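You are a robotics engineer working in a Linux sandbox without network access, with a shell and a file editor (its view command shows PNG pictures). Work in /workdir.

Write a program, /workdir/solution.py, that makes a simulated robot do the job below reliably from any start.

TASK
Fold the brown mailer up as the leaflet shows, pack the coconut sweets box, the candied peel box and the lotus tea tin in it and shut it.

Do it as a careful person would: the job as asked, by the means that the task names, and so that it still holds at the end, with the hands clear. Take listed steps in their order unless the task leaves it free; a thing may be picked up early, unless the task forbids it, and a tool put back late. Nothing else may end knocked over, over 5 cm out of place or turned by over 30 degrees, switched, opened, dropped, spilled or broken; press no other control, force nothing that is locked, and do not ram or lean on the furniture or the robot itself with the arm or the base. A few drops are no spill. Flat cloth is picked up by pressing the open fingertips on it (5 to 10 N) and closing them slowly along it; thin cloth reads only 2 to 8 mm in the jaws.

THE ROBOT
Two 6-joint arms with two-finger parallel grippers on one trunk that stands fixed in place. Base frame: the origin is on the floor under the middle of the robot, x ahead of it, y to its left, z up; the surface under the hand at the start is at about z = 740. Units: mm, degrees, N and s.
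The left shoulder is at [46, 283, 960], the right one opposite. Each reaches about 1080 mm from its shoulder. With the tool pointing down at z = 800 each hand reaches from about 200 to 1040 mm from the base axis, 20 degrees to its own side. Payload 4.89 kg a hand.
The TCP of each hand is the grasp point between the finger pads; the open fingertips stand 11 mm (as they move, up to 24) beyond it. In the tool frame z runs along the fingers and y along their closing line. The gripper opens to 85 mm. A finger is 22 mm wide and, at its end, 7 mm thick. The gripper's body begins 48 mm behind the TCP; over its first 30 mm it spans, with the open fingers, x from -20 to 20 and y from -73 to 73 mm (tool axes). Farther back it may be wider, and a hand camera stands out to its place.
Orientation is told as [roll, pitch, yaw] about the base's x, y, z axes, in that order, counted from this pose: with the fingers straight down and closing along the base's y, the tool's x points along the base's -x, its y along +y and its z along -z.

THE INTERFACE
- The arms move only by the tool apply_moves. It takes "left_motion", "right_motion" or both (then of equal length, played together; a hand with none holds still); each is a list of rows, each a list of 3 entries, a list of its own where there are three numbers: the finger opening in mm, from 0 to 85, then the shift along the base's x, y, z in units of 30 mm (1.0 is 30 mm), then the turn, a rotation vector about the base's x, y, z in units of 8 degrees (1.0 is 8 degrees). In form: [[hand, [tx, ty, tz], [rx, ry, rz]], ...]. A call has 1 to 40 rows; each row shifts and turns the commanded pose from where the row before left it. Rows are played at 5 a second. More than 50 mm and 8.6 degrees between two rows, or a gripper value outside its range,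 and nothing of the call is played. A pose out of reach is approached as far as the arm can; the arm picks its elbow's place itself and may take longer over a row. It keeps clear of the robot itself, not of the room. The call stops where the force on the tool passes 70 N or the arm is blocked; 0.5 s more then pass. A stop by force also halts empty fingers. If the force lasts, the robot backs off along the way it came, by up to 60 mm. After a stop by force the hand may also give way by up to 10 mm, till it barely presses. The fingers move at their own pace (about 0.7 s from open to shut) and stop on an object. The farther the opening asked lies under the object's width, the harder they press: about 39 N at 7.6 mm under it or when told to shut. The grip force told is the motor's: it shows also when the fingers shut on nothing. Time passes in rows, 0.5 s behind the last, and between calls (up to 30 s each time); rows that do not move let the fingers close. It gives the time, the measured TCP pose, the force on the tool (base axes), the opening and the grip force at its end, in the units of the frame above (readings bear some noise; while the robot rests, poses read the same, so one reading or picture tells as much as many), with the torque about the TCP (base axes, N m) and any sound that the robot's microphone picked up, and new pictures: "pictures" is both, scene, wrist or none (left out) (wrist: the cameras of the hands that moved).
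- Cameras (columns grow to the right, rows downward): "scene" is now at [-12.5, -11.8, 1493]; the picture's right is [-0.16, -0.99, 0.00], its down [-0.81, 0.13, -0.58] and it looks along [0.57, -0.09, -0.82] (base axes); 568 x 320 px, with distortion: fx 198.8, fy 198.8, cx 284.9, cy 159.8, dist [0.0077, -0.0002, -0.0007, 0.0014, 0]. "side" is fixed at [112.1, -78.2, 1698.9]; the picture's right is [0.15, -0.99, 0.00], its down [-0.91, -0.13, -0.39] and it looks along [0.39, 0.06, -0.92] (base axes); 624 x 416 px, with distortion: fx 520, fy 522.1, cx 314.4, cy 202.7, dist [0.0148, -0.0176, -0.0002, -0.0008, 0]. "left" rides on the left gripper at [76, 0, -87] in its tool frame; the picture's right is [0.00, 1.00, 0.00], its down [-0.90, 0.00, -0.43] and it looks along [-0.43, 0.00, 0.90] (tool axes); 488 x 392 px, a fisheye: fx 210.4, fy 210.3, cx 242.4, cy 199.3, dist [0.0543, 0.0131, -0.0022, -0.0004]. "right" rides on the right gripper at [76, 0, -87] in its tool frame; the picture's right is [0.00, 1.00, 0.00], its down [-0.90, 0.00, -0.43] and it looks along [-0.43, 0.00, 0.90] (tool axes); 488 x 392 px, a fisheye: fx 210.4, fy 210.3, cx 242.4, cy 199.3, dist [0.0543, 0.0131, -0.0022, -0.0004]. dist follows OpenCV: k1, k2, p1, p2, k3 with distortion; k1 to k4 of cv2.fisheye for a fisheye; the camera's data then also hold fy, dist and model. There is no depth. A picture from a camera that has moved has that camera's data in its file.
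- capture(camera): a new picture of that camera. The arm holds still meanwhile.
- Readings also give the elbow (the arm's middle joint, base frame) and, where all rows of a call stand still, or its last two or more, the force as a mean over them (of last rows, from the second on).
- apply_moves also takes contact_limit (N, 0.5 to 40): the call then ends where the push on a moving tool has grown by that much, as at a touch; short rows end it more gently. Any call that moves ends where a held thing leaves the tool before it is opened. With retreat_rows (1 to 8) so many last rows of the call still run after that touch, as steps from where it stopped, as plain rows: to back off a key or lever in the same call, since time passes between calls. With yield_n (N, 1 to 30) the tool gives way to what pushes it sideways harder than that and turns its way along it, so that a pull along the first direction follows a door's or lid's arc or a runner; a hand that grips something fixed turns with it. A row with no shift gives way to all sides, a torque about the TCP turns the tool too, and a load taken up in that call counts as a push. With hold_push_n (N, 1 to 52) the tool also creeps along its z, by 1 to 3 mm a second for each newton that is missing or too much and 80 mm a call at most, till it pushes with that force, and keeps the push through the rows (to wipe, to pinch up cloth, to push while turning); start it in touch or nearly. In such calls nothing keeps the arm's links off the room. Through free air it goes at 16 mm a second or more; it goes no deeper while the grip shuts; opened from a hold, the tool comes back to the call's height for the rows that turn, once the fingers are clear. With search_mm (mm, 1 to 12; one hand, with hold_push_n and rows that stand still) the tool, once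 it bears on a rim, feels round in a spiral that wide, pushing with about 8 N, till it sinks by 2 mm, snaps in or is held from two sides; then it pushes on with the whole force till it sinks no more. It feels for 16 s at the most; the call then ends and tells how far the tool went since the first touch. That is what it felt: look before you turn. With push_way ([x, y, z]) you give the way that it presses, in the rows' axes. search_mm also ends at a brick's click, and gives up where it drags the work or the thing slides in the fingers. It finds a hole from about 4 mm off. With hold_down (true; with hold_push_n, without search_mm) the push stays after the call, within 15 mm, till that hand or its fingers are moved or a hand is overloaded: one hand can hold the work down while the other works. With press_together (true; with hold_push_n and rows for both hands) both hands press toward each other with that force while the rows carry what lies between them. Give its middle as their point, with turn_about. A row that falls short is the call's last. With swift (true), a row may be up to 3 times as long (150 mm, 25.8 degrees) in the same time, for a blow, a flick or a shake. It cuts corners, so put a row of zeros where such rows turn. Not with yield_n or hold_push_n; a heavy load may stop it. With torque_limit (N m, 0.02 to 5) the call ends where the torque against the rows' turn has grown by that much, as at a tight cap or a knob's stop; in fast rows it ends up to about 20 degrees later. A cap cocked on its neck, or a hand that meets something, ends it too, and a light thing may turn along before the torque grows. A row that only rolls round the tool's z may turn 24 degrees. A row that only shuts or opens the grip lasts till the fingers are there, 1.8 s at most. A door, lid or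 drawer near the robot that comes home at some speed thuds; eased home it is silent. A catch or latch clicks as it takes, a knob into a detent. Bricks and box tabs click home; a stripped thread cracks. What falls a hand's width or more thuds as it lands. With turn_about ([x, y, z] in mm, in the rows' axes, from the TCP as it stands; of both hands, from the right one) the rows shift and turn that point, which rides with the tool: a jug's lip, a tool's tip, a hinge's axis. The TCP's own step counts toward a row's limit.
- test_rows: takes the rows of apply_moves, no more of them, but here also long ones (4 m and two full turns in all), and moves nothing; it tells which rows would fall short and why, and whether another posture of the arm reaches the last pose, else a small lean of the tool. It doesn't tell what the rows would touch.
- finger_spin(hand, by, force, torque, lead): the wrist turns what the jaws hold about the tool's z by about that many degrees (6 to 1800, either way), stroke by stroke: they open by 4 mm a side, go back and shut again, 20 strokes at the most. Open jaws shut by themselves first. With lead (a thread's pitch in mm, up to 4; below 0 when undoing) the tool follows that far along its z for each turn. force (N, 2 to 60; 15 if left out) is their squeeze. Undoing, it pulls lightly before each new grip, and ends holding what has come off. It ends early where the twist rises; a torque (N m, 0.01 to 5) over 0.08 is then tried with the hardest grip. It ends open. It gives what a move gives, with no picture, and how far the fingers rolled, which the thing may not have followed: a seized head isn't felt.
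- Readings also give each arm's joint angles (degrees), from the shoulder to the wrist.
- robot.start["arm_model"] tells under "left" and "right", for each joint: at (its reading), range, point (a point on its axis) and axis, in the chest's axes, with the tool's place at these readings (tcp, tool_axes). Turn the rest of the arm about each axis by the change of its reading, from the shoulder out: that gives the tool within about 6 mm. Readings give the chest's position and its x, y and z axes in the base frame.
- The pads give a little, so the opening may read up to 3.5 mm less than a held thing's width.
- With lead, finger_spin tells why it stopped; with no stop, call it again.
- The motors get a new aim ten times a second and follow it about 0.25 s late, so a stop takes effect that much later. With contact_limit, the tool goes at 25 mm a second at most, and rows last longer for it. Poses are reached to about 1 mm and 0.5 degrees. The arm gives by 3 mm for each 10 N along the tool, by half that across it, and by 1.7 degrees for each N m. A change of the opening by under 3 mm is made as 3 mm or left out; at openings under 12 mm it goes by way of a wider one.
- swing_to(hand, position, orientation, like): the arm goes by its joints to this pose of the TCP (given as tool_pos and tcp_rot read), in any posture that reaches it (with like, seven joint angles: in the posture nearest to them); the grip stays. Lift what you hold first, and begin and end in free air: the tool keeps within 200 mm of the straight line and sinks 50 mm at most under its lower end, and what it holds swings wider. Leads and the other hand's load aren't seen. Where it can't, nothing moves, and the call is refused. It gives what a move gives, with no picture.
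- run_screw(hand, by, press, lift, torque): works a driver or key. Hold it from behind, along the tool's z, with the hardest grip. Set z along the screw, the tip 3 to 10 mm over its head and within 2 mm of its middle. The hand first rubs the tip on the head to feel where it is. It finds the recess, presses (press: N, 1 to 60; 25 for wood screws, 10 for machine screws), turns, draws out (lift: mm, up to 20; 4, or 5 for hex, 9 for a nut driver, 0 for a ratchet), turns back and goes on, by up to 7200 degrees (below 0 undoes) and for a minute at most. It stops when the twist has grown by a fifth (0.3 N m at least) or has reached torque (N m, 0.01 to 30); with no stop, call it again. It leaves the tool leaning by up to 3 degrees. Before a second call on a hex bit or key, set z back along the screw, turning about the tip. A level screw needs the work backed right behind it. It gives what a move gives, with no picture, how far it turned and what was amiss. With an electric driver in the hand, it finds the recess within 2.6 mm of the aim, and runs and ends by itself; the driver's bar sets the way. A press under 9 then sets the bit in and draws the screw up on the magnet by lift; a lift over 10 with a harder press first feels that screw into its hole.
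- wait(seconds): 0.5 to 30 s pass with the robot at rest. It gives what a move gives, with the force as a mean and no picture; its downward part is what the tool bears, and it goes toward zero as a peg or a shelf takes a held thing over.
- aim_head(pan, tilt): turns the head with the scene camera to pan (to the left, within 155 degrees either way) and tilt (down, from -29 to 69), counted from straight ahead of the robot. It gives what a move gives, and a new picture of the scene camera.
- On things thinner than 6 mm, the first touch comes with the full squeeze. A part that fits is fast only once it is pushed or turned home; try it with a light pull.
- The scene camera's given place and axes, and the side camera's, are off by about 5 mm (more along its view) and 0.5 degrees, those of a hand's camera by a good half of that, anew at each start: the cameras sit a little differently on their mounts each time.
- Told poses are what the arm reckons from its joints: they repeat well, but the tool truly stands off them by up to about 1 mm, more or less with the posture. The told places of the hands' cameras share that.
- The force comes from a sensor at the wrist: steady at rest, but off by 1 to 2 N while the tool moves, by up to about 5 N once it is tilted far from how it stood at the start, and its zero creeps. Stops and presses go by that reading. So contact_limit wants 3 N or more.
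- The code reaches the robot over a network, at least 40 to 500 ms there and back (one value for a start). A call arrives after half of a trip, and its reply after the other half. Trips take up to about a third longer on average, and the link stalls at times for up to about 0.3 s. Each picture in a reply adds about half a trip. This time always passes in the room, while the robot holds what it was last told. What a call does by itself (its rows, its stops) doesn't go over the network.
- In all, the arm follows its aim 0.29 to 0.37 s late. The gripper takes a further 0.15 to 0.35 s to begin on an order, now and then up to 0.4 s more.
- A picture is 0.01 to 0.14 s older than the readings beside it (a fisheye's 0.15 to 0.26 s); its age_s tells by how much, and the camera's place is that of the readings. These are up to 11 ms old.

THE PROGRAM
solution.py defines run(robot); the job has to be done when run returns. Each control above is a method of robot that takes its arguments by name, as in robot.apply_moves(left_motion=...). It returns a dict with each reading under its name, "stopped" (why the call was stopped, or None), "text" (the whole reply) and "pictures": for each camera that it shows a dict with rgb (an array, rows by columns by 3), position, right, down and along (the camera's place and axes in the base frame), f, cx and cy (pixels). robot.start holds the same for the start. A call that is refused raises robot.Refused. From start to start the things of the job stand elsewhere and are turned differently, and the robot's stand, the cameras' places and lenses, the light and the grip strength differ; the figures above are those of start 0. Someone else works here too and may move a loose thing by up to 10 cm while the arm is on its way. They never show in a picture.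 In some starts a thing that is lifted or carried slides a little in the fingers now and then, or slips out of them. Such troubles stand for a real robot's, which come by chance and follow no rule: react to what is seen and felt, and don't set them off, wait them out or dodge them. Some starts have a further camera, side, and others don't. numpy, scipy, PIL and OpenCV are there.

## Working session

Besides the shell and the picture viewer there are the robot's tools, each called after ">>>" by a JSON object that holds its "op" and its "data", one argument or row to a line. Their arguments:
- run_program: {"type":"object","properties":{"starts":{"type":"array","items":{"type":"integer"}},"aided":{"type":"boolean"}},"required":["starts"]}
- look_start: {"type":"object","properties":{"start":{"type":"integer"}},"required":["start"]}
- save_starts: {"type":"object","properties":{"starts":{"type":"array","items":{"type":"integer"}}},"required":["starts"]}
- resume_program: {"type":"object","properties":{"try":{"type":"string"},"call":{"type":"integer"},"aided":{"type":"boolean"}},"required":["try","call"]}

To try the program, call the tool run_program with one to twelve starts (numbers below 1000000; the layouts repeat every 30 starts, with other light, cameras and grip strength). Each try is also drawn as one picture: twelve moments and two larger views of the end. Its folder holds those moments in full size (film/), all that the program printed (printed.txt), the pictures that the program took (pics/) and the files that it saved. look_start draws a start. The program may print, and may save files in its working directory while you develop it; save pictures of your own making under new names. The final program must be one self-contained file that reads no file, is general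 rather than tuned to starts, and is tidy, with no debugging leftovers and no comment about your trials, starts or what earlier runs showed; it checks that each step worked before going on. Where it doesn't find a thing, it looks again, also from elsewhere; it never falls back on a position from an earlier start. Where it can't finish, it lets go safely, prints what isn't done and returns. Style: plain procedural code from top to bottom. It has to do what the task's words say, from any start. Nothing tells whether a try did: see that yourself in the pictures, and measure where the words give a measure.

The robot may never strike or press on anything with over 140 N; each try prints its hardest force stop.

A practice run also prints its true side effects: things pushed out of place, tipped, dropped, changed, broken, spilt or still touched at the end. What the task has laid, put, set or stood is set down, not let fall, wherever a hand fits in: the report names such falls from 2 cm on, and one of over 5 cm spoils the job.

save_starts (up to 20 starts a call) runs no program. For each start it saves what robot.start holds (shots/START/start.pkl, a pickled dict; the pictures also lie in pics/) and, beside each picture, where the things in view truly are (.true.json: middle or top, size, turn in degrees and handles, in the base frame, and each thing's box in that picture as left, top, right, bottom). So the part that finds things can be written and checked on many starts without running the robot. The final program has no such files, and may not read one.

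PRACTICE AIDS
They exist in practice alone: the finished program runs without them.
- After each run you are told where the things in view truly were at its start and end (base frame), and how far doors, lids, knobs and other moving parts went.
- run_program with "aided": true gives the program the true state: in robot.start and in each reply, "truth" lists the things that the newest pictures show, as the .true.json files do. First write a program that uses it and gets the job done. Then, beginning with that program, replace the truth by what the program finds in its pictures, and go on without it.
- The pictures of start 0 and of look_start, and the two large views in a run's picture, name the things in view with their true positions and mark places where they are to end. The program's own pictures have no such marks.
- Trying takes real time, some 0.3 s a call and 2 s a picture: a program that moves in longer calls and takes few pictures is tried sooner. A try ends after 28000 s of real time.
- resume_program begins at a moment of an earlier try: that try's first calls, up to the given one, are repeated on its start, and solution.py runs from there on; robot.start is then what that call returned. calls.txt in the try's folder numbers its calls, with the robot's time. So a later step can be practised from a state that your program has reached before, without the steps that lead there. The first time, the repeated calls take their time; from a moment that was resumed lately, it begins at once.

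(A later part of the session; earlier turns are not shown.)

```bash
cd /workdir && cat src/p2_vision.py
```

```text
# ---------------------------------------------------------------- the mailer and the goods

CARD = 2.8
# panel: parent, the u or v of its hinge in the flat blank, the way that it folds, its outline
MIDDLE_PANELS = {
    'front': ('base', -49, -1, [(-49, 89.5), (-102.3, 89.5)]),
    'back': ('base', 49, 1, [(49, 89.5), (101, 89.5)]),
    'lid': ('back', 101, 1, [(101, 82), (196.5, 82)]),
    'tuck': ('lid', 196.5, 1, [(196.5, 77), (226, 77), (239, 71), (244, 57)])}
SIDE_PANELS = {
    'front ear': ('front', 89.5, [(-52, 89.5), (-52, 134.5), (-85, 134.5), (-99.5, 110), (-100.5, 89.5)]),
    'back ear': ('back', 89.5, [(52, 89.5), (52, 134.5), (84, 134.5), (99, 110), (100, 89.5)]),
    'wing': ('lid', 82, [(104, 82), (109, 99), (122, 112), (145, 126), (176, 126), (190, 82)]),
    'outer': ('base', 93, [(-50.5, 93), (50.5, 93), (50.5, 146.5), (-50.5, 146.5)]),
    'top': ('outer', 146.5, [(-47, 146.5), (47, 146.5), (47, 153.5), (-47, 153.5)]),
    'inner': ('top', 153.5, [(-46.5, 153.5), (46.5, 153.5), (44.5, 205), (-44.5, 205)])}

TIN, COCONUT, CANDIED = 'lotus tea tin', 'coconut sweets box', 'candied peel box'
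WORK_PLACE = (10, 410), (-350, 330)      # depth behind the table's edge, and left of its middle
GOODS = {TIN: (44, 44, 24), COCONUT: (70, 36, 22), CANDIED: (66, 36, 20)}      # length, width, height


def list_panels():
    """name: (parent, a point of the hinge, its axis, points round the panel's outline)."""
    def outline(corners):
        corners = np.array(corners, float)
        sides = [np.linspace(a, b, 1 + int(np.linalg.norm(b - a) / 5), endpoint=False)
                 for a, b in zip(corners, np.roll(corners, -1, 0))]
        return np.pad(np.vstack(sides), ((0, 0), (0, 1)))

    panels = {'base': (None, None, None, outline([(-49, 93), (49, 93), (49, -93), (-49, -93)]))}
    for name, (parent, u, way, half) in MIDDLE_PANELS.items():
        panels[name] = (parent, np.array([u, 0, CARD / 2]), np.array([0, -way, 0]),
                        outline(half + [(a, -b) for a, b in half[::-1]]))
    for side in HAND:
        for name, (parent, v, corners) in SIDE_PANELS.items():
            panels[name, side] = (parent if parent in panels else (parent, side), np.array([0, v * side, CARD / 2]),
                                  np.array([side, 0, 0]), outline([(a, b * side) for a, b in corners]))
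    return panels


PANELS = list_panels()


def mailer_faces(frame, folds):
    """The outlines of both faces of every panel, in the base frame."""
    placed, faces = {'base': (np.eye(3), np.zeros(3))}, []
    for name, (parent, hinge, axis, outline) in PANELS.items():
        if parent:
            R, shift = placed[parent]
            fold = cv2.Rodrigues(axis * np.radians(folds.get(name, 0)))[0]
            placed[name] = R @ fold, shift + R @ (hinge - fold @ hinge)
        R, shift = placed[name]
        faces += [(outline + [0, 0, z]) @ R.T + shift for z in (0, CARD)]
    return np.split(to_base(np.vstack(faces), frame), np.cumsum([len(f) for f in faces[:-1]]))


# ---------------------------------------------------------------- pictures

def project(picture, points, mount=None):
    """Where points show in a hand camera's picture. mount: how that camera is off (mm, degrees)."""
    mount = S.mount[picture.side] if mount is None else mount
    seen = ((points - picture.position) @ picture.axes - mount[:3]) @ cv2.Rodrigues(np.radians(mount[3:]))[0]
    radius = np.hypot(seen[..., 0], seen[..., 1]) + 1e-9
    angle = np.arctan2(radius, seen[..., 2])
    bent = angle * np.polyval([*picture.dist[::-1], 1], angle ** 2)
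    return seen[..., :2] * (bent / radius)[..., None] * picture.focus + picture.centre


def sample(image, pixels):
    """The image at these pixels; NaN outside it."""
    return cv2.remap(image, pixels.astype(np.float32), None, cv2.INTER_LINEAR, borderValue=(np.nan,) * 3)


def grid(frame, us, vs, z):
    return to_base(np.stack(np.broadcast_arrays(us[:, None], vs[None, :], z), -1), frame)


def take_picture(side):
    """A hand camera's picture, with its warmth (log red/blue) and lightness against the table's."""
    raw = S.robot.capture(camera=HAND[side])['pictures'][HAND[side]]
    picture = SimpleNamespace(side=side, position=np.array(raw['position']), dist=np.array(raw['dist']),
                              axes=np.column_stack([raw['right'], raw['down'], raw['along']]),
                              focus=np.array([raw['f'], raw['fy']]), centre=np.array([raw['cx'], raw['cy']]) - 0.5)
    rgb = cv2.GaussianBlur(raw['rgb'].astype(np.float32), (0, 0), 0.6) + 2
    warmth, light = np.log(rgb[..., 0] / rgb[..., 2]), np.log(rgb[..., 1])
    top = project(picture, grid(S.table, np.arange(20., 380, 6), np.arange(-330., 320, 6), 0))
    warmths, lights = sample(warmth, top), sample(light, top)
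    lit = lights > np.nanpercentile(lights, 90) - 1.2
    bare = lit & (np.abs(warmths - np.percentile(warmths[lit], 25)) < 0.08)
    picture.warmth, picture.light = warmth - np.median(warmths[bare]), light - np.median(lights[bare])
    picture.brown = (rgb[..., 0] - rgb[..., 2] * np.exp(np.median(warmths[bare]) + 0.24)) / np.exp(np.median(lights[bare]))
    rows, columns = np.indices(light.shape)
    off_lens = np.hypot(columns - raw['cx'], rows - raw['cy']) > 1.08 * raw['f']
    fingers = cv2.dilate(((picture.light < -1.1) & (np.abs(picture.warmth) < 0.35)).astype(np.uint8), np.ones((5, 5))) > 0
    picture.hidden = np.where(off_lens | fingers, np.float32(np.nan), np.float32(0))
    return picture


def seen_from_above(pictures, shade, points):
    """The mean of shade(warmth, light) at these points over the pictures that show them; else NaN."""
    views = []
    for picture in pictures:
        pixels = project(picture, points)
        warmth, light = (np.nan_to_num(sample(image, pixels)) for image in (picture.warmth, picture.light))
        views.append(shade(warmth, light) + sample(picture.hidden, pixels))
    count = np.isfinite(views).sum(0)
    return np.where(count, np.nansum(views, 0) / np.maximum(count, 1), np.nan).astype(np.float32)


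def best_match(image, stencil, turns):
    """Where (row, column, turn, score) an image answers best to stencil(turn); NaN counts as 0."""
    image, best = np.nan_to_num(image), (0, 0, 0, -np.inf)
    for turn in turns:
        score = cv2.filter2D(image, -1, stencil(turn).astype(np.float32), borderType=cv2.BORDER_CONSTANT)
        if score.max() > best[3]:
            best = (*np.unravel_index(score.argmax(), score.shape), turn, score.max())
    return best


def contrast_stencil(inside, around):
    return inside / inside.sum() - around / around.sum()


# ---------------------------------------------------------------- finding the mailer

Fit = namedtuple('Fit', 'frame folds mounts share')


def outline_errors(picture, faces, mount, reach):
    """Compare the model's outline with the picture's edges between card and anything else.

    Gives the model points whose edge was found, their outward normals, the edges' pixels,
    and how many points lie on the visible outline at all.
    """
    pixels = [project(picture, face, mount) for face in faces]
    mask = np.zeros(picture.light.shape, np.float32)
    for under, upper in zip(pixels[::2], pixels[1::2]):
        for face in (under, (under + upper) / 2, upper):
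            cv2.fillPoly(mask, [np.round(face * 16).astype(np.int32)], 1, shift=4)
    along = np.vstack([np.roll(face, -1, 0) - np.roll(face, 1, 0) for face in pixels])
    normal = along[:, ::-1] * [1, -1] / (np.linalg.norm(along, axis=1)[:, None] + 1e-9)
    pixels = np.vstack(pixels)
    ends = sample(mask, pixels[:, None] + normal[:, None] * np.array([-3, -1.2, 1.2, 3])[:, None])
    normal[ends[:, 0] < ends[:, 3]] *= -1
    rim = (ends[:, 0] + ends[:, 1] + ends[:, 2] + ends[:, 3] > 1.5) & (np.minimum(ends[:, :2].max(1), ends[:, 2:].max(1)) < 0.2)
    rim = np.flatnonzero(rim & np.isfinite(sample(picture.hidden, pixels[:, None])[:, 0]))
    if not len(rim):
        return rim, normal[rim], pixels[rim], 0
    steps = np.arange(-reach - 2, reach + 2.1, 0.5)
    brown = sample(picture.brown + picture.hidden, pixels[rim, None] + normal[rim, None] * steps[:, None])
    drop = brown[:, 2:-6] - brown[:, 6:-2]
    drop = np.where((brown[:, :-8] > 0.03) & (brown[:, 8:] < 0) & (drop > 0.08), drop, 0)
    peak = (drop * (1 - 0.5 * np.abs(steps[4:-4]) / reach)).argmax(1)
    weight = drop ** 2 * (np.abs(np.arange(drop.shape[1]) - peak[:, None]) <= 3)
    found = weight.sum(1) > 0
    offset = (weight @ steps[4:-4])[found] / weight.sum(1)[found]
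    index = rim[found]
    return index, normal[index], pixels[index] + normal[index] * offset[:, None], len(rim)


def outline_match(pictures, frame, folds, mounts):
    """How many points of the model's outline lie on an edge in the pictures, and how many show."""
    faces, on_edge, visible = mailer_faces(frame, folds), 0, 0
    for picture in pictures:
        index, _, pixels, count = outline_errors(picture, faces, mounts[picture.side], 3)
        miss = np.linalg.norm(project(picture, np.vstack(faces)[index], mounts[picture.side]) - pixels, axis=1)
        on_edge, visible = on_edge + np.clip(2 - miss, 0, 1).sum(), visible + count
    return on_edge, visible


def fit_mailer(pictures, frame, start, loose, calibrate=False):
    """Fit the mailer's place, the loose folds ({name: spread}) and perhaps the cameras' mounts."""
    def unpack(values):
        mounts = dict(zip(HAND, values[-12:].reshape(2, 6))) if calibrate else S.mount
        return Frame(*values[:3]), {**start, **dict(zip(loose, values[3:]))}, mounts

    def misses(values, edges):
        frame, folds, mounts = unpack(values)
        points = np.vstack(mailer_faces(frame, folds))
        return np.concatenate([((project(p, points[index], mounts[p.side]) - pixels) * normal).sum(1)
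                               for p, (index, normal, pixels, _) in zip(pictures, edges)])

    guess = np.array([*frame, *(start.get(name, 0) for name in loose), *[0] * 12 * calibrate], float)
    spread = np.array([20, 20, 8, *loose.values(), *[2.5, 2.5, 2.5, 0.25, 0.25, 0.25] * 2 * calibrate], float)
    values = guess.copy()
    for reach in (14, 14, 10, 7, 5, 3, 3):
        frame, folds, mounts = unpack(values)
        faces = mailer_faces(frame, folds)
        edges = [outline_errors(p, faces, mounts[p.side], reach) for p in pictures]
        miss = misses(values, edges)
        slope = np.column_stack([(misses(values + 0.1 * e, edges) - miss) / 0.1 for e in np.eye(len(values))])
        change = np.zeros(len(values))
        for _ in range(4):
            weight = 0.3 / (1 + ((miss + slope @ change) / (reach / 3)) ** 2) ** 2
            change = -np.linalg.solve(slope.T * weight @ slope + np.diag(spread ** -2),
                                      slope.T * weight @ miss + (values - guess) / spread ** 2)
        values += change
    on_edge, visible = outline_match(pictures, *unpack(values))
    return Fit(*unpack(values), on_edge / max(100, visible))


def search_mailer(pictures, folds, turns):
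    """A rough place of the mailer with these folds, by the card that lies flat or low."""
    us, vs = np.arange(-100., 480, 4), np.arange(-420., 420, 4)
    card = seen_from_above(pictures, lambda warmth, _: (warmth > 0.26) & (warmth < 1), grid(S.table, us, vs, CARD))

    def stencil(turn):
        inside = np.zeros((141, 141), np.uint8)
        for face in mailer_faces(Frame(0, 0, turn), folds):
            cv2.fillPoly(inside, [np.round(face[:, 1::-1] / 4 + 70).astype(np.int32)], 1)
        return contrast_stencil(inside, cv2.dilate(inside, np.ones((13, 13))) - inside)

    row, column, turn, _ = best_match(card, stencil, turns)
    return on_table(us[row], vs[column])._replace(turn=S.table.turn + turn)


def find_blank(pictures):
    return fit_mailer(pictures, search_mailer(pictures[-2:], {}, range(-48, 49, 4)), {}, {}, calibrate=True)


def find_mailer(pictures, states):
    """The mailer's fit, and that one of these states of its folds which the pictures bear out best."""
    def fit_with(frame, state):
        folds = {**S.folds, **state}
        loose = {name: 6 for name in ('back', 'front') if 10 < folds.get(name, 0) < 90}
        if folds.get('back', 0) > 10:
            loose.update({'lid': 6, 'tuck': 10, ('wing', LEFT): 12, ('wing', RIGHT): 12})
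        return fit_mailer(pictures, frame, folds, loose)

    def settle(fit):
        def evidence(state):
            on_edge, visible = outline_match(pictures, fit.frame, {**fit.folds, **state}, S.mount)
            return 2 * on_edge - visible
        state = max(states, key=evidence)
        return fit_with(fit.frame, state), state

    found = [settle(fit_with(S.frame, {}))]
    if found[0][0].share < 0.7:
        turns = S.frame.turn - S.table.turn + np.arange(-40, 41, 4)
        found += [settle(fit_with(search_mailer(pictures, {**S.folds, **state}, turns), state))
                  for state in (states[0], states[-1])]
    return max(found, key=lambda result: result[0].share)


def find_table_edge(pictures):
    """The front edge: the first straight step in colour on the way from the blank to the robot."""
    us, vs = np.arange(-260., -40), np.arange(-260., 260, 4)
    best = None
    for turn in np.arange(-4, 4.1, 0.25):
        frame = S.frame._replace(turn=turn)
        points, steps = grid(frame, us, vs, 0), []
        for picture in pictures:
            if to_frame(picture.position, frame)[0] > -40:
                pixels = project(picture, points)
                bare = picture.hidden + np.where(picture.warmth > 0.24, np.float32(np.nan), np.float32(0))
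                colour = np.dstack([sample(picture.light + bare, pixels), 4 * sample(picture.warmth, pixels)])
                steps.append(np.minimum(np.linalg.norm(colour[4:] - colour[:-4], axis=2), 0.4))
        steps = np.hstack(steps)
        strength = np.nansum(steps, 1) / np.maximum(np.isfinite(steps).sum(1), steps.shape[1] / 3)
        row = strength.argmax()
        if best is None or strength[row] > best[0]:
            near = np.maximum(strength - 0.6 * strength[row], 0) * (np.abs(np.arange(len(strength)) - row) < 6)
            best = strength[row], Frame(*to_base((near @ us[2:-2] / near.sum(), 0, 0), frame)[:2], turn)
    return best[1]


def find_housings(pictures):
    """The blue caps of the tall filter housings to the right, as points in the base frame."""
    us, vs = np.arange(0., 420, 3), np.arange(-620., -150, 3)
    blue = seen_from_above(pictures, lambda warmth, _: warmth < -0.7, grid(S.table, us, vs, 124))
    ahead, left = (np.indices((25, 25)) - 12) * 3
    radius = np.hypot(ahead, left)
    stencil, caps = contrast_stencil(radius < 27, (abs(radius - 33) < 4) & (left < 6)), []
    for _ in range(3):
        row, column, _, score = best_match(blue, lambda _: stencil, [0])
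        if score > 0.35:
            caps.append(to_base((us[row], vs[column], 124), S.table))
        cv2.circle(blue, (int(column), int(row)), 18, 0, -1)
    return caps


# ---------------------------------------------------------------- finding the goods

def find_good(name, pictures, frame, us, vs, packed=False):
    """Where this good's top face shows best within the ranges us, vs of the frame, and how well."""
    length, width, height = GOODS[name]

    def colour(warmth, light):
        if name == CANDIED:
            return np.clip((warmth + 0.6 * np.minimum(light, 0) - 0.72) / 0.25, 0, 1)      # shadows look warm too
        ground = -0.9 if packed else np.maximum(cv2.morphologyEx(light, cv2.MORPH_OPEN, np.ones((35, 35))) + 0.1, 0.05)
        return np.clip((0.4 - warmth) / 0.12, 0, 1) * np.clip((light - ground) / 0.25, 0, 1)

    def stencil(turn, toward_camera):
        def outside(shift):
            local = (np.indices((73, 73)).transpose(1, 2, 0) * 1.5 - 54 - shift) @ rot('z', turn)[:2, :2]
            if name == TIN:
                return np.linalg.norm(local, axis=2) - 20.5
            return (np.abs(local) - [length / 2, width / 2]).max(2)
        beyond = np.min([outside(toward_camera * k) for k in (0, 0.5, 1)], 0)
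        return contrast_stencil(np.clip(0.5 - outside(0) / 1.5, 0, 1), np.clip(4.5 - abs(beyond - 6) / 1.5, 0, 1))

    us, vs, turns, sides = np.arange(*us, 1.5), np.arange(*vs, 1.5), range(0, 180, 10), np.zeros(2)
    for _ in range(2):
        image = seen_from_above(pictures, colour, grid(frame, us, vs, height + CARD * packed))
        row, column, turn, score = best_match(image, lambda t: stencil(t, sides), [0] if name == TIN else turns)
        place = np.array([us[row], vs[column], height])
        ray = min((to_frame(p.position, frame) - place for p in pictures), key=np.linalg.norm)
        sides, turns = ray[:2] * height / (ray[2] + height), np.arange(turn - 10, turn + 11, 2)
        us, vs = us[max(row - 45, 0):row + 46], vs[max(column - 45, 0):column + 46]
    return Frame(*to_base(place, frame)[:2], frame.turn + turn), score


# ---------------------------------------------------------------- looking

# where a hand looks at the mailer from (u, v, z, lean back), clear of the raised lid
FROM_THE_FRONT, FROM_THE_SIDE, FROM_HIGH_UP = (10, 160, 215, -10), (90, 195, 215, 0), (40, 130, 310, 0)


def look(*sides):
    wait(0.5)
    return [take_picture(s) for s in sides]


def outlook(side, view=FROM_THE_FRONT):
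    u, v, z, back = view
    return tip((u, v * side, z), axes(back), gap=60, rows=3)


def inspect(states=({},), view=FROM_THE_FRONT):
    """The free hands look at the mailer. Notes its place and which state it is in; gives its folds."""
    sides = [s for s in HAND if s != S.holder]
    for view in (view, FROM_HIGH_UP, FROM_THE_SIDE, FROM_THE_FRONT):
        move({s: [raised(s, 170), outlook(s, view)] for s in sides})
        fit, state = find_mailer(look(*sides), states)
        if fit.share > 0.62:
            S.frame = fit.frame
            S.folds.update(state)
            return fit.folds
    raise Trouble('the mailer was not recognised')


def look_over_table(depth, left):
    move({s: [raised(s, 250), tip(to_frame(to_base((depth, left * s, 260), S.table), S.frame), axes(), 85)]
          for s in HAND})
    return look(*HAND)


def locate(name, pictures=()):
    """Find a good on the table; where these pictures leave a doubt, look from other sides too."""
    best, views = (None, 0), [(290, 200), (170, 230), (400, 150), (90, 120)]
    while best[1] < 0.8 and views:
        place, score = find_good(name, pictures or look_over_table(*views.pop(0)), S.table, *WORK_PLACE)
        if score > best[1] and (np.abs(to_frame((place.x, place.y, 0), S.frame)[:2]) > (50, 93)).any():
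            best = place, score
        pictures = ()
    require(best[1] > 0.62, f'the {name} was not found')
    S.goods[name] = best[0]


def survey():
    """Find blank, table edge, housings and goods, and learn how the hand cameras sit."""
    for x in (640, 540, 740):
        move({s: [raised(s, 270), tip((x, 150 * s, 290), axes(), 85, rows=3)] for s in HAND})
        blank = find_blank(look(*HAND))
        if blank.share > 0.6:
            break
    require(blank.share > 0.6, 'the blank was not found')
    for _ in range(3):
        S.frame, pictures = blank.frame._replace(turn=0), []
        for u, v, z, yaw in ((150, 150, 270, 0), (60, 120, 240, -90), (60, 150, 240, 0)):
            move({s: tip((u, v * s, z), axes(yaw=yaw * s), 85) for s in HAND})
            pictures += look(*HAND)
        blank = find_blank(pictures)
        if blank.share > 0.85:
            break
    require(blank.share > 0.6, 'the blank was not found')
    S.frame, S.mount = blank.frame, blank.mounts
    S.table = find_table_edge(pictures)
    S.housings = find_housings(pictures)
    if S.housings:
        S.table = on_table(0, np.median(to_frame(S.housings, S.table)[:, 1]) + 378)
    for name in GOODS:
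        locate(name, pictures)
```

```bash
cd /workdir && cat src/p3_steps.py
```

```text
# ---------------------------------------------------------------- holding and moving the mailer

AT_EDGE = 67, -20       # there the front wall of the flat blank overhangs the table


def stands_at(goal, front, back, aside, turn):
    """Whether the mailer is at the goal within these margins."""
    off = to_frame(to_base((0, 0, 0), S.frame), goal)
    return -front < off[0] < back and abs(off[1]) < aside and abs(S.frame.turn - goal.turn) < turn


def slide_to_edge(front, aside, turn):
    """Slide the blank to the table's edge (within these margins), a fingertip on each side flap."""
    goal = on_table(*AT_EDGE)
    for _ in range(6):
        if stands_at(goal, front, 2.5, aside, turn):
            return
        flaps = {s: tip((0, 125 * s, CARD), axes(-10), 0, (11, 0)) for s in HAND}
        move({s: shifted(flaps[s], dz=60) for s in HAND})
        press(flaps, 5.5)
        pressing = {s: here(s) for s in HAND}
        S.frame = goal
        move(pressing, step=3.5, turn=1.5)
        move({s: shifted(pressing[s], dz=20) for s in HAND}, step=6)
        inspect()
    raise Trouble('the blank would not slide to the edge of the table')


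def hold_front_wall(side):
    """This hand pinches the front wall near its own end, leaning away from the other hand."""
    grip = tip((-49, 49 * side, 22), axes(left=22 * side, yaw=-90 * side))
    move({side: [shifted(grip, -4, 25 * side, 70, gap=34), shifted(grip, -4, gap=34)]}, step=30)
    move({side: [shifted(grip, -2), shifted(grip, rows=2)]})
    require(1.5 < reading(side, 'finger_gap') < 7, 'the front wall is not in the jaws')
    S.holder = side


def release_front_wall():
    grip = here(S.holder)
    move({S.holder: [shifted(grip, gap=34), shifted(grip, -4, gap=34),
                     shifted(grip, -4, 25 * S.holder, 70, gap=34)]}, step=30)
    S.holder = None


def hold_at(side, goal):
    """This hand takes the mailer by its front wall, slides it to the goal and keeps hold of it."""
    if S.holder == side and stands_at(goal, 10, 10, 10, 5):
        return
    if S.holder == -side:
        release_front_wall()
        inspect()
    if S.holder != side:
        hold_front_wall(side)
    grip = here(side)
    S.frame = goal
    move({side: shifted(grip, dz=0.5)}, step=15)
    move({side: grip})
    inspect()


def hold_for_work_on(side):
    """The other hand holds the mailer where the flap of this side has room."""
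    hold_at(-side, on_table(125, 25 - 45 * side))


def packing_place():
    return on_table(max(125, 510 - S.table.x), 5)


def place_for_packing():
    hold_at(LEFT, packing_place())
    release_front_wall()


def stands_for_packing():
    inspect()
    return stands_at(packing_place(), 20, 20, 20, 10)


# ---------------------------------------------------------------- folding
# A crease keeps about 0.6 of the deepest angle that it is held at, so each is folded too far.

def fold_back_wall():
    """Raise back wall and lid. The front wall overhangs the table, so the blank can be rocked."""
    def on_overhang(z, lean, rows=1):
        return tip((-93.5, 25, z), axes(lean, 0, -90), 85, (0, -42.5), rows)

    def on_flap(z):
        return tip((0, 168, z), axes(0, 15, -90), 60, (11, 0))

    def under_tuck(angle):
        c, s = cos_sin(angle)
        under = np.interp(angle, [8, 15, 75, 105, 148], [24, 28, 22, 14, 7])
        R = rot('z', np.interp(angle, [60, 110], [22, 0])) @ axes(0, -np.interp(angle, [100, 150], [45, 15]), -90)
        return tip((49 + 169 * c + under * s, -63, max(12, 1.4 + 169 * s - under * c)), R)

    def behind_wall(angle, radius):
        c, s = cos_sin(angle)
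        return tip((49 + radius * c + 1.4 * s, -40, 1.4 + radius * s - 1.4 * c), axes(15, 0, -90), 0, (0, -7))

    slide_to_edge(front=2.5, aside=8, turn=1.5)
    lever = to_frame(to_base((0, 0, 0), S.table), S.frame)[0] + 93.5
    move({LEFT: [on_overhang(40, -20), on_overhang(12, -20)],
          RIGHT: [shifted(under_tuck(8), 20, -60, 40), shifted(under_tuck(8), 20, -50)]})
    move({LEFT: on_overhang(CARD - 0.29 * lever, -21)}, step=4)
    move({RIGHT: under_tuck(8)}, step=20)
    move({LEFT: on_overhang(CARD - 0.29 * lever, -11, 4)})
    move({LEFT: on_overhang(-4, -5, 3)})
    move({LEFT: on_overhang(-4, 1, 3)})
    move({RIGHT: [under_tuck(a) for a in (*range(20, 91, 10), *range(80, 39, -10))]}, step=20)
    move({LEFT: [on_overhang(35, 1), on_flap(30), on_flap(12)]})
    move({LEFT: on_flap(-5)}, step=6)
    move({RIGHT: [under_tuck(a) for a in range(50, 131, 10)]
          + [behind_wall(130, 150), behind_wall(132, 100), behind_wall(134, 44)]}, step=16)
    move({RIGHT: [behind_wall(a, 44) for a in (146, 152, 158)]}, step=4)
    wait(6)
    move({RIGHT: [behind_wall(*at) for at in ((140, 44), (120, 50), (120, 120), (100, 150), (75, 150))]},
         step=20)
    move({RIGHT: shifted(here(RIGHT), 20, -130, 30), LEFT: on_flap(60)})
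    S.folds['back'] = 82


def back_wall_stands():
    return inspect([{'back': angle} for angle in range(2, 87, 4)])['back'] > 76


def fold_front_wall():
    """The right hand holds the base down; the left one lifts the overhanging wall from below."""
    def on_base(z):
        return tip((10, -52, z), axes(-17), 50, (11, 0))

    def on_wall(angle):
        c, s = cos_sin(angle)
        R = axes(np.interp(angle, [0, 60, 140], [-18, -25, -35]), 0, -175)
        radius, beyond = (53.3, np.interp(angle, [0, 65], [16, 13])) if angle < 65 else (41, 0)
        point = np.array([-49 - radius * c - 1.4 * s, 60, 1.4 + radius * s - 1.4 * c])
        return tip(point + beyond * R[:, 2], R, 0, (11, 0))

    slide_to_edge(front=9, aside=15, turn=4)
    aside = tip((-30, -180, 200), axes(), 50)
    move({RIGHT: [aside, aside, on_base(60), on_base(12)],
          LEFT: [tip((-30, 180, 150), axes(yaw=-80)), tip((-60, 180, 100), axes(yaw=-90)),
                 tip((-110, 100, 50), axes(-15, 0, -175)), shifted(on_wall(0), -15, 0, 40)]})
    move({RIGHT: on_base(-8), LEFT: shifted(on_wall(0), -7, 0, -2)}, step=10)
    move({LEFT: [on_wall(a) for a in range(0, 61, 10)]}, step=6)
    move({LEFT: [on_wall(a) for a in (*range(70, 141, 10), 147)]}, step=8)
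    wait(8)
    move({LEFT: [on_wall(a) for a in range(130, 69, -10)]}, step=10)
    move({LEFT: shifted(here(LEFT), -20, 0, 60), RIGHT: on_base(70)}, step=20)
    move({LEFT: tip((-50, 180, 150), axes(yaw=-90)), RIGHT: aside})
    S.folds['front'] = 82


def front_wall_stands():
    return inspect([{'front': angle} for angle in range(2, 87, 4)])['front'] > 72


def fold_ears(side):
    """Sweep the two ears of this side in over the base; the hand leans clear of the lid's wing."""
    def at(u, v, back, left, yaw, z=16):
        return tip((u, v * side, z), axes(back, left * side, -yaw * side))

    hold_for_work_on(side)
    sweep = [at(*pose) for pose in ((78, 121, 0, 36, 90), (54, 127, 0, 35, 80), (33, 123, -6, 33, 62),
                                    (20, 114, -13, 30, 45), (14, 100, -19, 27, 28), (13, 87, -23, 24, 12),
                                    (18, 75, -26, 20, 0), (22, 68, -27, 18, 0))]
    move({side: [at(88, 190, 0, 25, 90, 90), at(88, 165, 0, 36, 90, 40), at(88, 121, 0, 36, 90)]}, step=30)
    move({side: sweep}, step=6)
    wait(3)
    move({side: sweep[6:3:-1] + [at(10, 125, -15, 28, 20, 25), at(0, 160, -5, 25, 0, 80)]}, step=12)
    sweep = [at(u, v, 0, left, 0) for u, v, left in ((-61, 118, 30), (-53, 120, 30), (-39, 119, 30), (-27, 109, 30),
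                                                     (-22, 98, 30), (-17, 92, 25), (-14, 81, 20), (-18, 68, 15))]
    move({side: [at(-76, 150, 0, 30, 0, 80), at(-76, 118, 0, 30, 0)]}, step=30)
    move({side: sweep}, step=6)
    wait(3)
    move({side: sweep[6:3:-1] + [at(-22, 125, 0, 30, 0, 25), at(-22, 160, 0, 30, 0, 80)]}, step=12)
    S.folds['back ear', side] = S.folds['front ear', side] = 85


def ears_are_in(side):
    """Neither ear stands out any more beyond the mailer's outline."""
    back, front = ('back ear', side), ('front ear', side)
    folds = inspect([{back: a, front: b} for a in (85, 10, -5) for b in (85, 10, -5)], FROM_THE_SIDE)
    return folds[back] == folds[front] == 85


def square_back_wall(side):
    """Hold the lid upright for a while, so that the back ears lie low enough for the side walls."""
    def behind_lid(angle):
        c, s = cos_sin(angle)
        return tip((49 + 170 * c + 1.4 * s, 55 * side, 1.4 + 170 * s - 1.4 * c),
                   axes(30, 0, -90 * side), 0, (0, -7 * side))

    way = [tip((60, 190 * side, 200), axes(yaw=-45 * side)), tip((130, 140 * side, 220), axes(30, 0, -90 * side))]
    move({side: way + [shifted(behind_lid(70), dz=50), behind_lid(70)]})
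    move({side: [behind_lid(a) for a in (80, 88, 93)]}, step=15)
    wait(5)
    move({side: [behind_lid(84), behind_lid(72)]}, step=15)
    move({side: way[::-1]})


def finger_edge(side, v, z, gap, lean, outer, rows=1):
    """The pose with the inner edge of the outer or the inner fingertip at v, z; clear of the lid."""
    return tip((-4, v * side, z), rot('x', -lean * side) @ axes(-10), gap, (7, (side if outer else -side) * gap / 2), rows)


def on_inner_wall(angle, radius):
    """Where (v, z) the upper face of the inner wall is once it has turned over by this angle."""
    c, s = cos_sin(angle)
    top_c, top_s = cos_sin(min(0.68 * angle, 90))
    return 93 - 7 * top_s - radius * s + 1.4 * c, 54.9 + 7 * top_c + radius * c + 1.4 * s


def side_wall(side, outer, top, inner):
    return {('outer', side): outer, ('top', side): top, ('inner', side): inner}


def raise_side_wall(side):
    """The holding hand rolls the mailer to lift the flap; this hand raises it and bends it over."""
    def rolled(pose, angle):
        R, pivot = rot('x', angle * side), np.array([0, -93 * side, 1.4])
        return Pose(pivot + R @ (pose.p - pivot), R @ pose.R, pose.gap)

    def under_flap(angle):
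        c, s = cos_sin(angle)
        lean = np.interp(angle, [0, 25, 90], [42, 28, 10])
        down, inward = np.interp(angle, [0, 20, 70, 90], [15, 24, 24, 17]) * np.array(cos_sin(lean))
        return finger_edge(side, 93 + 114.5 * c + 1.4 * s - inward, 1.4 + 114.5 * s - 1.4 * c - down, 30, lean, True)

    def bending(angle):
        v, z = on_inner_wall(angle, 34)
        return finger_edge(side, v - 3 * cos_sin(angle)[1], z, 30, np.interp(angle, [0, 90], [10, 0]), True)

    hold_for_work_on(side)
    S.clicked = False
    grip, first = here(-side), rolled(under_flap(0), 10)
    move({-side: rolled(grip, 10), side: shifted(first, 0, 15 * side, 70)}, step=30)
    move({side: shifted(first, 0, 15 * side, -5)}, step=30)
    move({side: [rolled(under_flap(a), 10 - a / 3) for a in (0, 10, 20, 30)],
          -side: [rolled(grip, 10 - a / 3) for a in (0, 10, 20, 30)]}, step=8)
    move({side: [under_flap(a) for a in range(40, 91, 10)]}, step=12)
    move({side: [bending(a) for a in range(15, 96, 16)]}, step=8)
    wait(3)
    move({side: [bending(75), bending(45), finger_edge(side, 100, 105, 30, 10, True),
                 finger_edge(side, 150, 115, 30, 25, True)]}, step=15)
    S.folds.update(side_wall(side, 50, 40, 8))


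def side_wall_is_raised(side):
    states = [side_wall(side, outer, top, 8) for outer in range(0, 71, 5) for top in range(0, 61, 10)]
    folds = inspect(states)
    return folds['outer', side] >= 35 and folds['top', side] >= 20


def lock_side_wall(side):
    """Roll the inner wall down over the ears and pinch the double wall till its tab is in the slot."""
    hold_for_work_on(side)
    if S.folds['back'] < 90:
        square_back_wall(side)
    move({side: [finger_edge(side, 150, z, 58, 45, False) for z in (115, 85)]}, step=30)
    move({side: [finger_edge(side, v, z, 58, 45, False) for v, z in ((125, 86), (93, 90), on_inner_wall(50, 36))]},
         step=10)
    for angle, radius, lean, gap in ((70, 36, 40, 58), (90, 36, 33, 58), (105, 37, 22, 52), (120, 39, 12, 46),
                                     (135, 42, 4, 40), (150, 45, 0, 33)):
        move({side: finger_edge(side, *on_inner_wall(angle, radius), gap, lean, False, 3)}, step=8)
    for gap, z in ((24, 13), (17, 13.5), (11, 14), (4, 14)):
        move({side: finger_edge(side, 94.6 - max(gap, 10) / 2 - gap / 2, z, gap, 0, False, 4)})
    require(7 < reading(side, 'finger_gap') < 13, 'the double wall is not in the jaws')
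    move({side: [finger_edge(side, 74.5, 14, 30, 0, False, 5), finger_edge(side, 74.5, 75, 30, 0, False)]}, step=20)
    top = tip((12, 89.5 * side, 59.5), axes(-12), 0, (-11, 0))
    move({side: shifted(top, dz=16, rows=4)})
    press({side: top}, 16)
    move({side: shifted(top, -10, 10 * side, 50)}, step=25)
    S.folds.update(locked_wall(side))


def locked_wall(side):
    return {**side_wall(side, 90, 90, 90), 'front': 90, 'back': 90, ('back ear', side): 90, ('front ear', side): 90}


def side_wall_is_locked(side):
    """The tab has clicked into its slot, and the wall has not sprung open."""
    walls = {} if S.folds.get(('outer', -side)) == 90 else {'front': 82, 'back': 82}
    sprung = [{**side_wall(side, outer, top, inner), **walls}
              for outer in (45, 55, 65) for top in (35, 50, 65) for inner in (10, 35, 60)]
    return inspect([locked_wall(side), *sprung])['outer', side] == 90 and S.clicked


def fold_wing(side):
    """The far hand steadies the lid by its top edge while this one sweeps the wing in."""
    def on_wing(angle):
        c, s = cos_sin(angle)
        normal = np.array([c, s * side, 0])
        R = axes(np.interp(angle, [0, 90, 150], [0, -12, -20]), np.interp(angle, [0, 90, 150], [28, 20, 5]) * side)
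        corner = np.abs(normal @ R)[:2] @ [11, 7]
        return tip(np.array([50 - 34 * s, (82 + 34 * c) * side, 108]) + normal * (1.4 + corner), R)

    grip = tip((50, -30 * side, 134), axes(0, -18 * side, 90 * side))
    above = shifted(grip, 0, -25 * side, 78, gap=44)
    move({-side: [tip((0, -170 * side, 230), axes(yaw=45 * side), 44), above],
          side: [tip((40, 200 * side, 200), axes(left=10 * side)), shifted(on_wing(0), 24, 25 * side, 50)]})
    move({-side: shifted(grip, gap=44), side: shifted(on_wing(0), 24)}, step=25)
    require(1.5 < set_gap(-side, 0) < 7, 'the lid is not in the jaws')
    move({side: [on_wing(a) for a in (*range(0, 151, 15), 162)]}, step=7)
    wait(6)
    move({side: [on_wing(a) for a in (140, 115, 90, 80)] + [shifted(on_wing(80), -20, 50 * side, 60)]}, step=12)
    set_gap(-side, 44)
    move({-side: above, side: tip((-30, 230 * side, 230), axes())}, step=30)
    S.folds['wing', side] = 95


def wing_is_folded(side):
    return inspect([{('wing', side): angle} for angle in range(0, 111, 5)])['wing', side] > 87


def hold_side_wall():
    grip = tip((-18, -89.3, 33), axes(-20), 9)
    move({RIGHT: [tip((-50, -170, 140), axes(-10), 34), shifted(grip, -16, 0, 45, gap=34)]})
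    move({RIGHT: shifted(grip, gap=34)}, step=20)
    require(7 < set_gap(RIGHT, 3) < 13, 'the side wall is not in the jaws')


def release_side_wall():
    set_gap(RIGHT, 34)
    move({RIGHT: shifted(here(RIGHT), -16, 0, 45)}, step=25)


def crease_tuck_flap():
    """Pinch the tuck flap and tip it forward. It is left springy, so that it jams the lid shut."""
    grip = tip((50, 25, 161), axes(0, 15, -90))

    def bent(pitch, lid_back):
        R, (c, s) = rot('y', -pitch), cos_sin(lid_back)
        hinge = np.array([49.5 + 95.6 * s + 0.12 * lid_back, 0, 53.4 + 95.6 * c])
        return Pose(hinge + R @ (grip.p - [49.5, 0, 149]), R @ grip.R, 0)

    hold_side_wall()
    move({LEFT: [tip((0, 170, 240), axes(yaw=-45), 34), shifted(grip, 0, 15, 50, gap=34)]})
    move({LEFT: shifted(grip, gap=34)}, step=25)
    require(1.5 < set_gap(LEFT, 0) < 7, 'the tuck flap is not in the jaws')
    move({LEFT: [bent(pitch, pitch / 10) for pitch in (*range(10, 71, 10), 76)]}, turn=6)
    move({LEFT: [bent(76, back) for back in (14, 20, 25)]}, step=4)
    wait(5)
    move({LEFT: [bent(70, 12), bent(60, 0)]}, step=8, turn=6)
    set_gap(LEFT, 30)
    grip = here(LEFT)
    move({LEFT: [shifted(grip, *(-55 * grip.R[:, 2])), tip((-10, 40, 235), axes(0, 15, -90), 30)]}, step=25)
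    release_side_wall()
    S.folds['tuck'] = 56


def tuck_flap_is_creased():
    return inspect([{'tuck': angle} for angle in range(0, 81, 4)])['tuck'] > 44


def shut_lid():
    """The left hand brings lid and tuck flap down; a right finger on the rim leads the flap in."""
    def on_rim(u, z, v=48):
        return tip((u, -v, z), axes(-10, -26), 0, (-11, 0))

    def on_tuck(angle, off=1.4):
        c, s = cos_sin(angle)
        return tip((49.5 - 33 * s + off * c, 28, 149 + 33 * c + off * s), axes(42, 0, -90), 46, (0, -23))

    def on_lid(angle, gap, lean, off=1.4, rows=1):
        c, s = cos_sin(angle)
        return tip((49.5 - 50 * s + off * c, 28, 53.4 + 50 * c + off * s), axes(lean, 0, -90), gap, (0, gap / 2), rows)

    move({RIGHT: on_rim(-38, 75),
          LEFT: [tip((20, 130, 240), axes(10, 0, -90), 46), shifted(on_tuck(50), 10, 0, 45), on_tuck(50, 10)]}, step=30)
    require(not move({RIGHT: on_rim(-38, 48)}, step=3, contact_limit=5), 'the finger missed the front rim')
    move({RIGHT: shifted(here(RIGHT), dz=-4)})
    move({LEFT: [on_tuck(a) for a in (55, 65, 75, 85, 95, 105, 118)] + [on_lid(0, 46, 42)]}, step=4)
    move({LEFT: [on_lid(a, 46, 42 - a) for a in (10, 20, 30, 40, 48, 54)]}, step=6, turn=4)
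    move({LEFT: [on_lid(55, 51, -10, rows=2), on_lid(56, 58, -6, rows=2), on_lid(57, 68, -3, rows=2),
                 on_lid(58, 72, 0, rows=2)]}, turn=4)
    require(move({LEFT: [on_lid(a, 72, 0) for a in (64, 70, 74)]}, step=3, contact_limit=20), 'the lid jams')
    move({RIGHT: [on_rim(-40, 61, 58), on_rim(-52, 63, 90), on_rim(-80, 100, 140)]}, step=8)
    require(move({LEFT: [on_lid(a, 72, 0) for a in (80, 86, 90, 94)]}, step=3, contact_limit=20), 'the lid jams')
    move({LEFT: on_lid(94, 72, 0, -3.6)}, step=2)
    wait(8)
    move({LEFT: [on_lid(a, 72, 0) for a in (90, 80, 70)] + [shifted(on_lid(70, 72, 0), dz=50)]}, step=5)
    S.folds['lid'] = S.folds['tuck'] = 90


def lid_is_shut():
    ajar = [{'lid': angle, 'tuck': tuck} for angle in range(0, 81, 4) for tuck in (60, 85)]
    return inspect([{'lid': 90, 'tuck': 90}, *ajar])['lid'] > 84
```

```bash
cd /workdir && cat src/p4_goods.py src/p5_run.py
```

```text
# ---------------------------------------------------------------- handling the goods

Grasp = namedtuple('Grasp', 'side place turn lean along width')
# the grip for packing (lean, shift along the good) and where the good is set down and pushed to
# (u, v, v), with v counted towards the tin's side
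PACKING = {TIN: (20, 0, 20, 26, 51), COCONUT: (10, 0, 3, -30, -49), CANDIED: (10, -16, 3, 5, 5)}


def grasp_pose(grasp, place, turn, z, gap, rows=1):
    """The hand's pose with the grasped good's middle at this place and its underside at z."""
    heading = rot('z', turn - S.frame.turn)
    point = to_frame((place.x, place.y, TABLE_Z + z + 3.5 + 11 * abs(cos_sin(grasp.lean)[1])), S.frame)
    pose = tip(point + heading @ [grasp.along, 0, 0], heading @ axes(-grasp.lean), grasp.width)
    return pose._replace(gap=gap, rows=rows)


def hand_points(pose):
    """Points on the outside of fingers, knuckles, body and camera, in the base frame."""
    half, reach = pose.gap / 2, finger_reach(pose.gap)
    fingers = [(x, y * s, z) for s in HAND for width, y, z in (
        (11, half, reach), (11, half + 8, reach), (8, half + 15, reach - 12), (11, half + 21, reach - 26),
        (14, half + 31, reach - 48), (18, 52 + half / 2, -50), (18, 66 + 0.4 * half, -68)) for x in (-width, 0, width)]
    body = [(x, y, z) for y in (-22, 22) for x, z in ((-56, -85), (-56, -120), (62, -94), (81, -85), (100, -113))]
    return to_base(np.array(fingers + body) @ pose.R.T + pose.p, S.frame)


def distance_to_block(points, frame, low, high):
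    local = to_frame(points, frame)
    return np.linalg.norm(np.maximum(0, np.maximum(low - local, local - high)), axis=1).min()


def clearance(points, but):
    """How far these points stay from all that stands on the table, but for one good."""
    blocks = [(S.table, (-100, 360, 0), (500, 600, 35)), (S.table, (-100, 440, 0), (500, 600, 120)),    # next table
              (S.table, (383, -235, 0), (600, 235, 20)), (S.table, (420, -235, 0), (600, 235, 90))]    # leaflet
    blocks += [(Frame(*cap[:2], S.table.turn), (-27, -29, 0), (27, 29, 136)) for cap in S.housings]
    for name, place in S.goods.items():
        if name != but and name not in S.packed:
            size = np.array(GOODS[name])
            blocks.append((place, size * [-0.5, -0.5, 0], size * [0.5, 0.5, 1]))
    if S.folds.get('back', 0) > 10:
        blocks += [(S.frame, (-52, -95, 0), (52, 95, 57)), (S.frame, (44, -128, 54), (58, 128, 200))]
    return min(distance_to_block(points, *block) for block in blocks)


def plan_grasp(name, packing):
    """The plainest grasp with room for the hand, and that room. For packing the grip is given."""
    place, (length, width, _) = S.goods[name], GOODS[name]
    side = LEFT if to_frame((place.x, place.y, 0), S.table)[1] > 0 else RIGHT
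    if name == TIN:
        ways = [(turn, width) for turn in range(-135, 136, 15)]
    else:
        ways = [(wrap(place.turn + k), length if k % 180 else width) for k in range(0, 360, 180 if packing else 90)]
    grips = [PACKING[name][:2]] if packing else [(lean, 0) for lean in (0, -12, 12, -24, 24)]
    grasps = [Grasp(side, place, turn, lean, along, across)
              for turn, across in ways if abs(turn) <= 140 for lean, along in grips]
    rooms = [clearance(np.vstack([hand_points(grasp_pose(g, place, g.turn, z, min(g.width + 20, 85)))
                                  for z in (0, 20, 40)]), name) for g in grasps]
    best = np.argmax([min(room, 14) - abs(g.turn) / 60 - abs(g.lean) / 12 - 4 * (g.width > width)
                      for g, room in zip(grasps, rooms)])
    return grasps[best], rooms[best]


def apart(a, b):
    return np.hypot(a.x - b.x, a.y - b.y)


def box_is_at(name, place, pictures):
    """Whether the box's top, not the bare table, shows along its whole length at this place."""
    length, _, height = GOODS[name]
    strip = grid(place, np.arange(3 - length / 2, length / 2 - 2), np.arange(-8., 9), height)
    return np.mean(seen_from_above(pictures, lambda warmth, light: (warmth > 0.05) | (light > 0.25), strip) == 0) < 0.22


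def pick_up(name, packing):
    """Look at the good from above, grasp it and lift it a little. Gives the grasp."""
    for _ in range(4):
        grasp, room = plan_grasp(name, packing)
        require(room > 4 or not packing, f'the hand has no room at the {name}')
        side, opening = grasp.side, min(grasp.width + 20, 85)
        move({side: [raised(side, 170), grasp_pose(grasp, grasp.place, grasp.turn, 150, opening)]})
        place, score = find_good(name, look(side), grasp.place, (-70, 70), (-70, 70))
        require(score > 0.62, f'the {name} is no longer there')
        S.goods[name] = place
        turned = 0 if name == TIN else wrap(place.turn - grasp.place.turn, 180)
        if apart(place, grasp.place) < 6 and abs(turned) < 8:
            break
    grasp = grasp._replace(place=place, turn=grasp.turn + turned)
    move({side: grasp_pose(grasp, place, grasp.turn, 32, opening)}, step=35)
    require(move({side: grasp_pose(grasp, place, grasp.turn, 0, opening)}, step=5, contact_limit=6),
            f'the fingers came down on the {name}')
    set_gap(side, 0)
    if not holding(grasp) or (name != TIN and not box_is_at(name, place, look(side))):
        set_gap(side, opening)
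        raise Trouble(f'the {name} does not sit right in the jaws')
    carry(grasp, [grasp_pose(grasp, place, grasp.turn, 34, 0)], step=15)
    return grasp


def holding(grasp):
    return abs(reading(grasp.side, 'finger_gap') - grasp.width) < 6


def carry(grasp, way, step):
    require(move({grasp.side: way}, step=step, carrying=True) and holding(grasp), 'it slipped out of the fingers')


def lower(grasp, on_floor):
    """Lower the good till it bears on something. False if that is well above the floor."""
    for _ in range(3):
        move({grasp.side: shifted(on_floor, dz=-2)}, step=4, carrying=True, contact_limit=4)
        height = here(grasp.side).p[2] - on_floor.p[2]
        if height < 3 or not holding(grasp):
            return True
    return height < 14


def room_from_folding(name, place):
    """How far a good at this place stays from where blank, flaps and fingers will sweep."""
    size = np.array(GOODS[name]) / 2
    corners = to_base([(a * size[0], b * size[1], 10) for a in (-1, 0, 1) for b in (-1, 0, 1)], place)
    room = min(distance_to_block(corners, S.table, *block) for block in (
        ((0, -240, 0), (185, 200, 30)), ((60, -195, 0), (185, 280, 30)), ((0, -188, 0), (350, 150, 30))))
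    for share in np.linspace(0, 1, 5):
        blank = Frame(*(np.array(S.frame) * (1 - share) + np.array(on_table(*AT_EDGE)) * share))
        room = min(room, distance_to_block(np.vstack(mailer_faces(blank, {})), place, -size, size))
    return room


def parking_place(name, side):
    """A free place on this side where the good is out of the way and can be taken for packing."""
    now, size = S.goods[name], np.array(GOODS[name]) / 2

    def merit(place):
        grasp = Grasp(side, place, place.turn, *PACKING[name][:2], GOODS[name][1])
        corners = to_base([(a * size[0], b * size[1], 10) for a in (-1, 0, 1) for b in (-1, 0, 1)], place)
        room = clearance(np.vstack([hand_points(grasp_pose(grasp, place, place.turn, 0, grasp.width + 20)), corners]), name)
        if S.folds.get('back', 0) < 10 and room > 0:
            room = min(room, room_from_folding(name, place))
        return min(room, 18) - apart(place, now) / 40

    lefts = (200, 230, 260) if side == LEFT else (-211, -228, -245, -262, -279)
    return max((on_table(depth, left) for depth in range(173, 361, 17) for left in lefts), key=merit)


def move_aside(name):
    """Lay a good, lengthwise to the robot, where it is out of the way and easy to take."""
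    grasp = pick_up(name, packing=False)
    goal = parking_place(name, grasp.side)
    turn = goal.turn + (0 if grasp.width == GOODS[name][1] else np.copysign(90, grasp.turn))
    turn = grasp.turn if name == TIN and abs(grasp.turn) < 30 else turn
    depth, left = to_frame((grasp.place.x, grasp.place.y, 0), S.table)[:2]
    inward = on_table(min(depth, 330), np.clip(left, -235, 250))
    carry(grasp, [grasp_pose(grasp, inward, grasp.turn, 34, 0), grasp_pose(grasp, goal, turn, 34, 0),
                  grasp_pose(grasp, goal, turn, 14, 0)], step=25)
    require(lower(grasp, grasp_pose(grasp, goal, turn, 0, 0)), 'the place aside is not free')
    set_gap(grasp.side, min(grasp.width + 16, 85))
    move({grasp.side: raised(grasp.side, 170)})
    S.goods[name] = goal


def clear_work_place():
    for name in GOODS:
        if room_from_folding(name, S.goods[name]) < 8:
            move_aside(name)


def work_place_is_clear():
    pictures = look_over_table(290, 200)
    for name in GOODS:
        locate(name, pictures)
    inspect()
    return all(room_from_folding(name, place) > 4 for name, place in S.goods.items())


def nudge(side, name, u, v, goal):
    """Push a good along the mailer's floor towards a side wall with the shut fingers."""
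    way, R = np.sign(goal - v), axes(-PACKING[name][0])
    reach = way * (GOODS[name][1] / 2 + 7.5)
    start = v - reach - 8 * way
    move({side: [tip((u - 10, start, 85), R), tip((u, start, 62), R, rows=3), tip((u, start, 34), R)]}, step=20)
    if move({side: tip((u, start, 15), R)}, step=5, contact_limit=5):
        move({side: [tip((u, goal - reach, 15), R), tip((u, goal - reach - 6 * way, 15), R)]}, step=6)
    move({side: [shifted(here(side), dz=50), tip((u - 20, start, 95), R)]}, step=25)
    move({side: tip((-30, 150 * side, 110), axes(-10), 60)})


def pack(name):
    """Take a good from the table and lay it in its place in the mailer."""
    if name in S.packed:
        u, v = S.packed[name]
        return nudge(S.tin_side, name, u, v, PACKING[name][4] * S.tin_side)
    if plan_grasp(name, packing=True)[1] < 5:
        move_aside(name)
    grasp = pick_up(name, packing=True)
    if name == TIN:
        S.tin_side = grasp.side
    side, u, (v, final_v) = grasp.side, PACKING[name][2], np.multiply(PACKING[name][3:], S.tin_side)

    def at(u, v, z, turn=S.frame.turn, gap=0):
        return grasp_pose(grasp, Frame(*to_base((u, v, 0), S.frame)[:2], 0), turn, z, gap)

    lies = to_frame((grasp.place.x, grasp.place.y, 0), S.frame)
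    way = [at(min(lies[0], 200), 240 * side, 40, grasp.turn), at(-20, 240 * side, 40), at(-15, 160 * side, 40),
           at(-15, 130 * side, 72), at(u - 14, v, 72), at(u, v, 61)]
    carry(grasp, way, step=22)
    if not lower(grasp, at(u, v, CARD)):
        carry(grasp, way[::-1] + [grasp_pose(grasp, grasp.place, grasp.turn, 34, 0)], step=22)
        raise Trouble('its place in the mailer is not free')
    set_gap(side, grasp.width + 7)
    move({side: [at(u, v, 56, gap=grasp.width + 7), at(u - 12, v, 82, gap=grasp.width + 7)]}, step=25)
    if final_v != v:
        return nudge(side, name, u, v, final_v)
    move({side: tip((-30, 150 * side, 110), axes(-10), 60)})


def is_packed(name):
    """Whether the good lies in the mailer and leaves room for the next; else it is found again."""
    inspect()
    for side in HAND:
        move({side: tip((45, 0, 235), axes(), 60)})
        place, score = find_good(name, look(side), S.frame, (-50, 51), (-87, 88), packed=True)
        move({side: outlook(side)})
        if score > 0.58:
            u, v = S.packed[name] = to_frame((place.x, place.y, 0), S.frame)[:2]
            if name == TIN:
                S.tin_side = LEFT if v > 0 else RIGHT
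            return name == CANDIED or v / (PACKING[name][4] * S.tin_side) > 0.85
    S.packed.pop(name, None)
    locate(name)
    return False


# ---------------------------------------------------------------- the job

# what is to be done, the action, the check that it has worked, and their argument
STEPS = [('clear the work place', clear_work_place, work_place_is_clear),
         ('fold up the back wall', fold_back_wall, back_wall_stands),
         ('fold up the front wall', fold_front_wall, front_wall_stands),
         ('fold in the right ears', fold_ears, ears_are_in, RIGHT),
         ('fold in the left ears', fold_ears, ears_are_in, LEFT),
         ('raise the left side wall', raise_side_wall, side_wall_is_raised, LEFT),
         ('lock the left side wall', lock_side_wall, side_wall_is_locked, LEFT),
         ('raise the right side wall', raise_side_wall, side_wall_is_raised, RIGHT),
         ('lock the right side wall', lock_side_wall, side_wall_is_locked, RIGHT),
         ('place the mailer for packing', place_for_packing, stands_for_packing),
         (f'pack the {TIN}', pack, is_packed, TIN),
         (f'pack the {COCONUT}', pack, is_packed, COCONUT),
         (f'pack the {CANDIED}', pack, is_packed, CANDIED),
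         ('fold the left wing', fold_wing, wing_is_folded, LEFT),
         ('fold the right wing', fold_wing, wing_is_folded, RIGHT),
         ('crease the tuck flap', crease_tuck_flap, tuck_flap_is_creased),
         ('shut the lid', shut_lid, lid_is_shut)]


def carry_out(what, action, has_worked, *arguments):
    """Do a step and check it; where it has not worked, do it again."""
    for _ in range(7):
        try:
            action(*arguments)
        except Trouble as trouble:
            print(f'While trying to {what}: {trouble}.')
            let_go()
        if has_worked(*arguments):
            return
    raise Trouble(f'could not {what}')


def begin(robot):
    S.robot, S.reply = robot, robot.start
    S.aim = {s: measured_pose(s, min(85.0, float(reading(s, 'finger_gap')))) for s in HAND}
    S.mount = {s: np.zeros(6) for s in HAND}
    S.table, S.frame = Frame(370, 0, 0), Frame(0, 0, 0)      # until they are seen
    S.folds, S.goods, S.packed, S.housings = {}, {}, {}, []
    S.holder, S.tin_side, S.clicked = None, None, False


def run(robot):
    begin(robot)
    to_do = list(STEPS)
    try:
        survey()
        while to_do:
            carry_out(*to_do[0])
            to_do.pop(0)
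        print('The mailer is folded, packed and shut.')
    except (Trouble, robot.Refused) as trouble:
        print(f'Giving up: {trouble}. Not done: {", ".join(step[0] for step in to_do)}.')
        with suppress(Trouble, robot.Refused):
            let_go()
```

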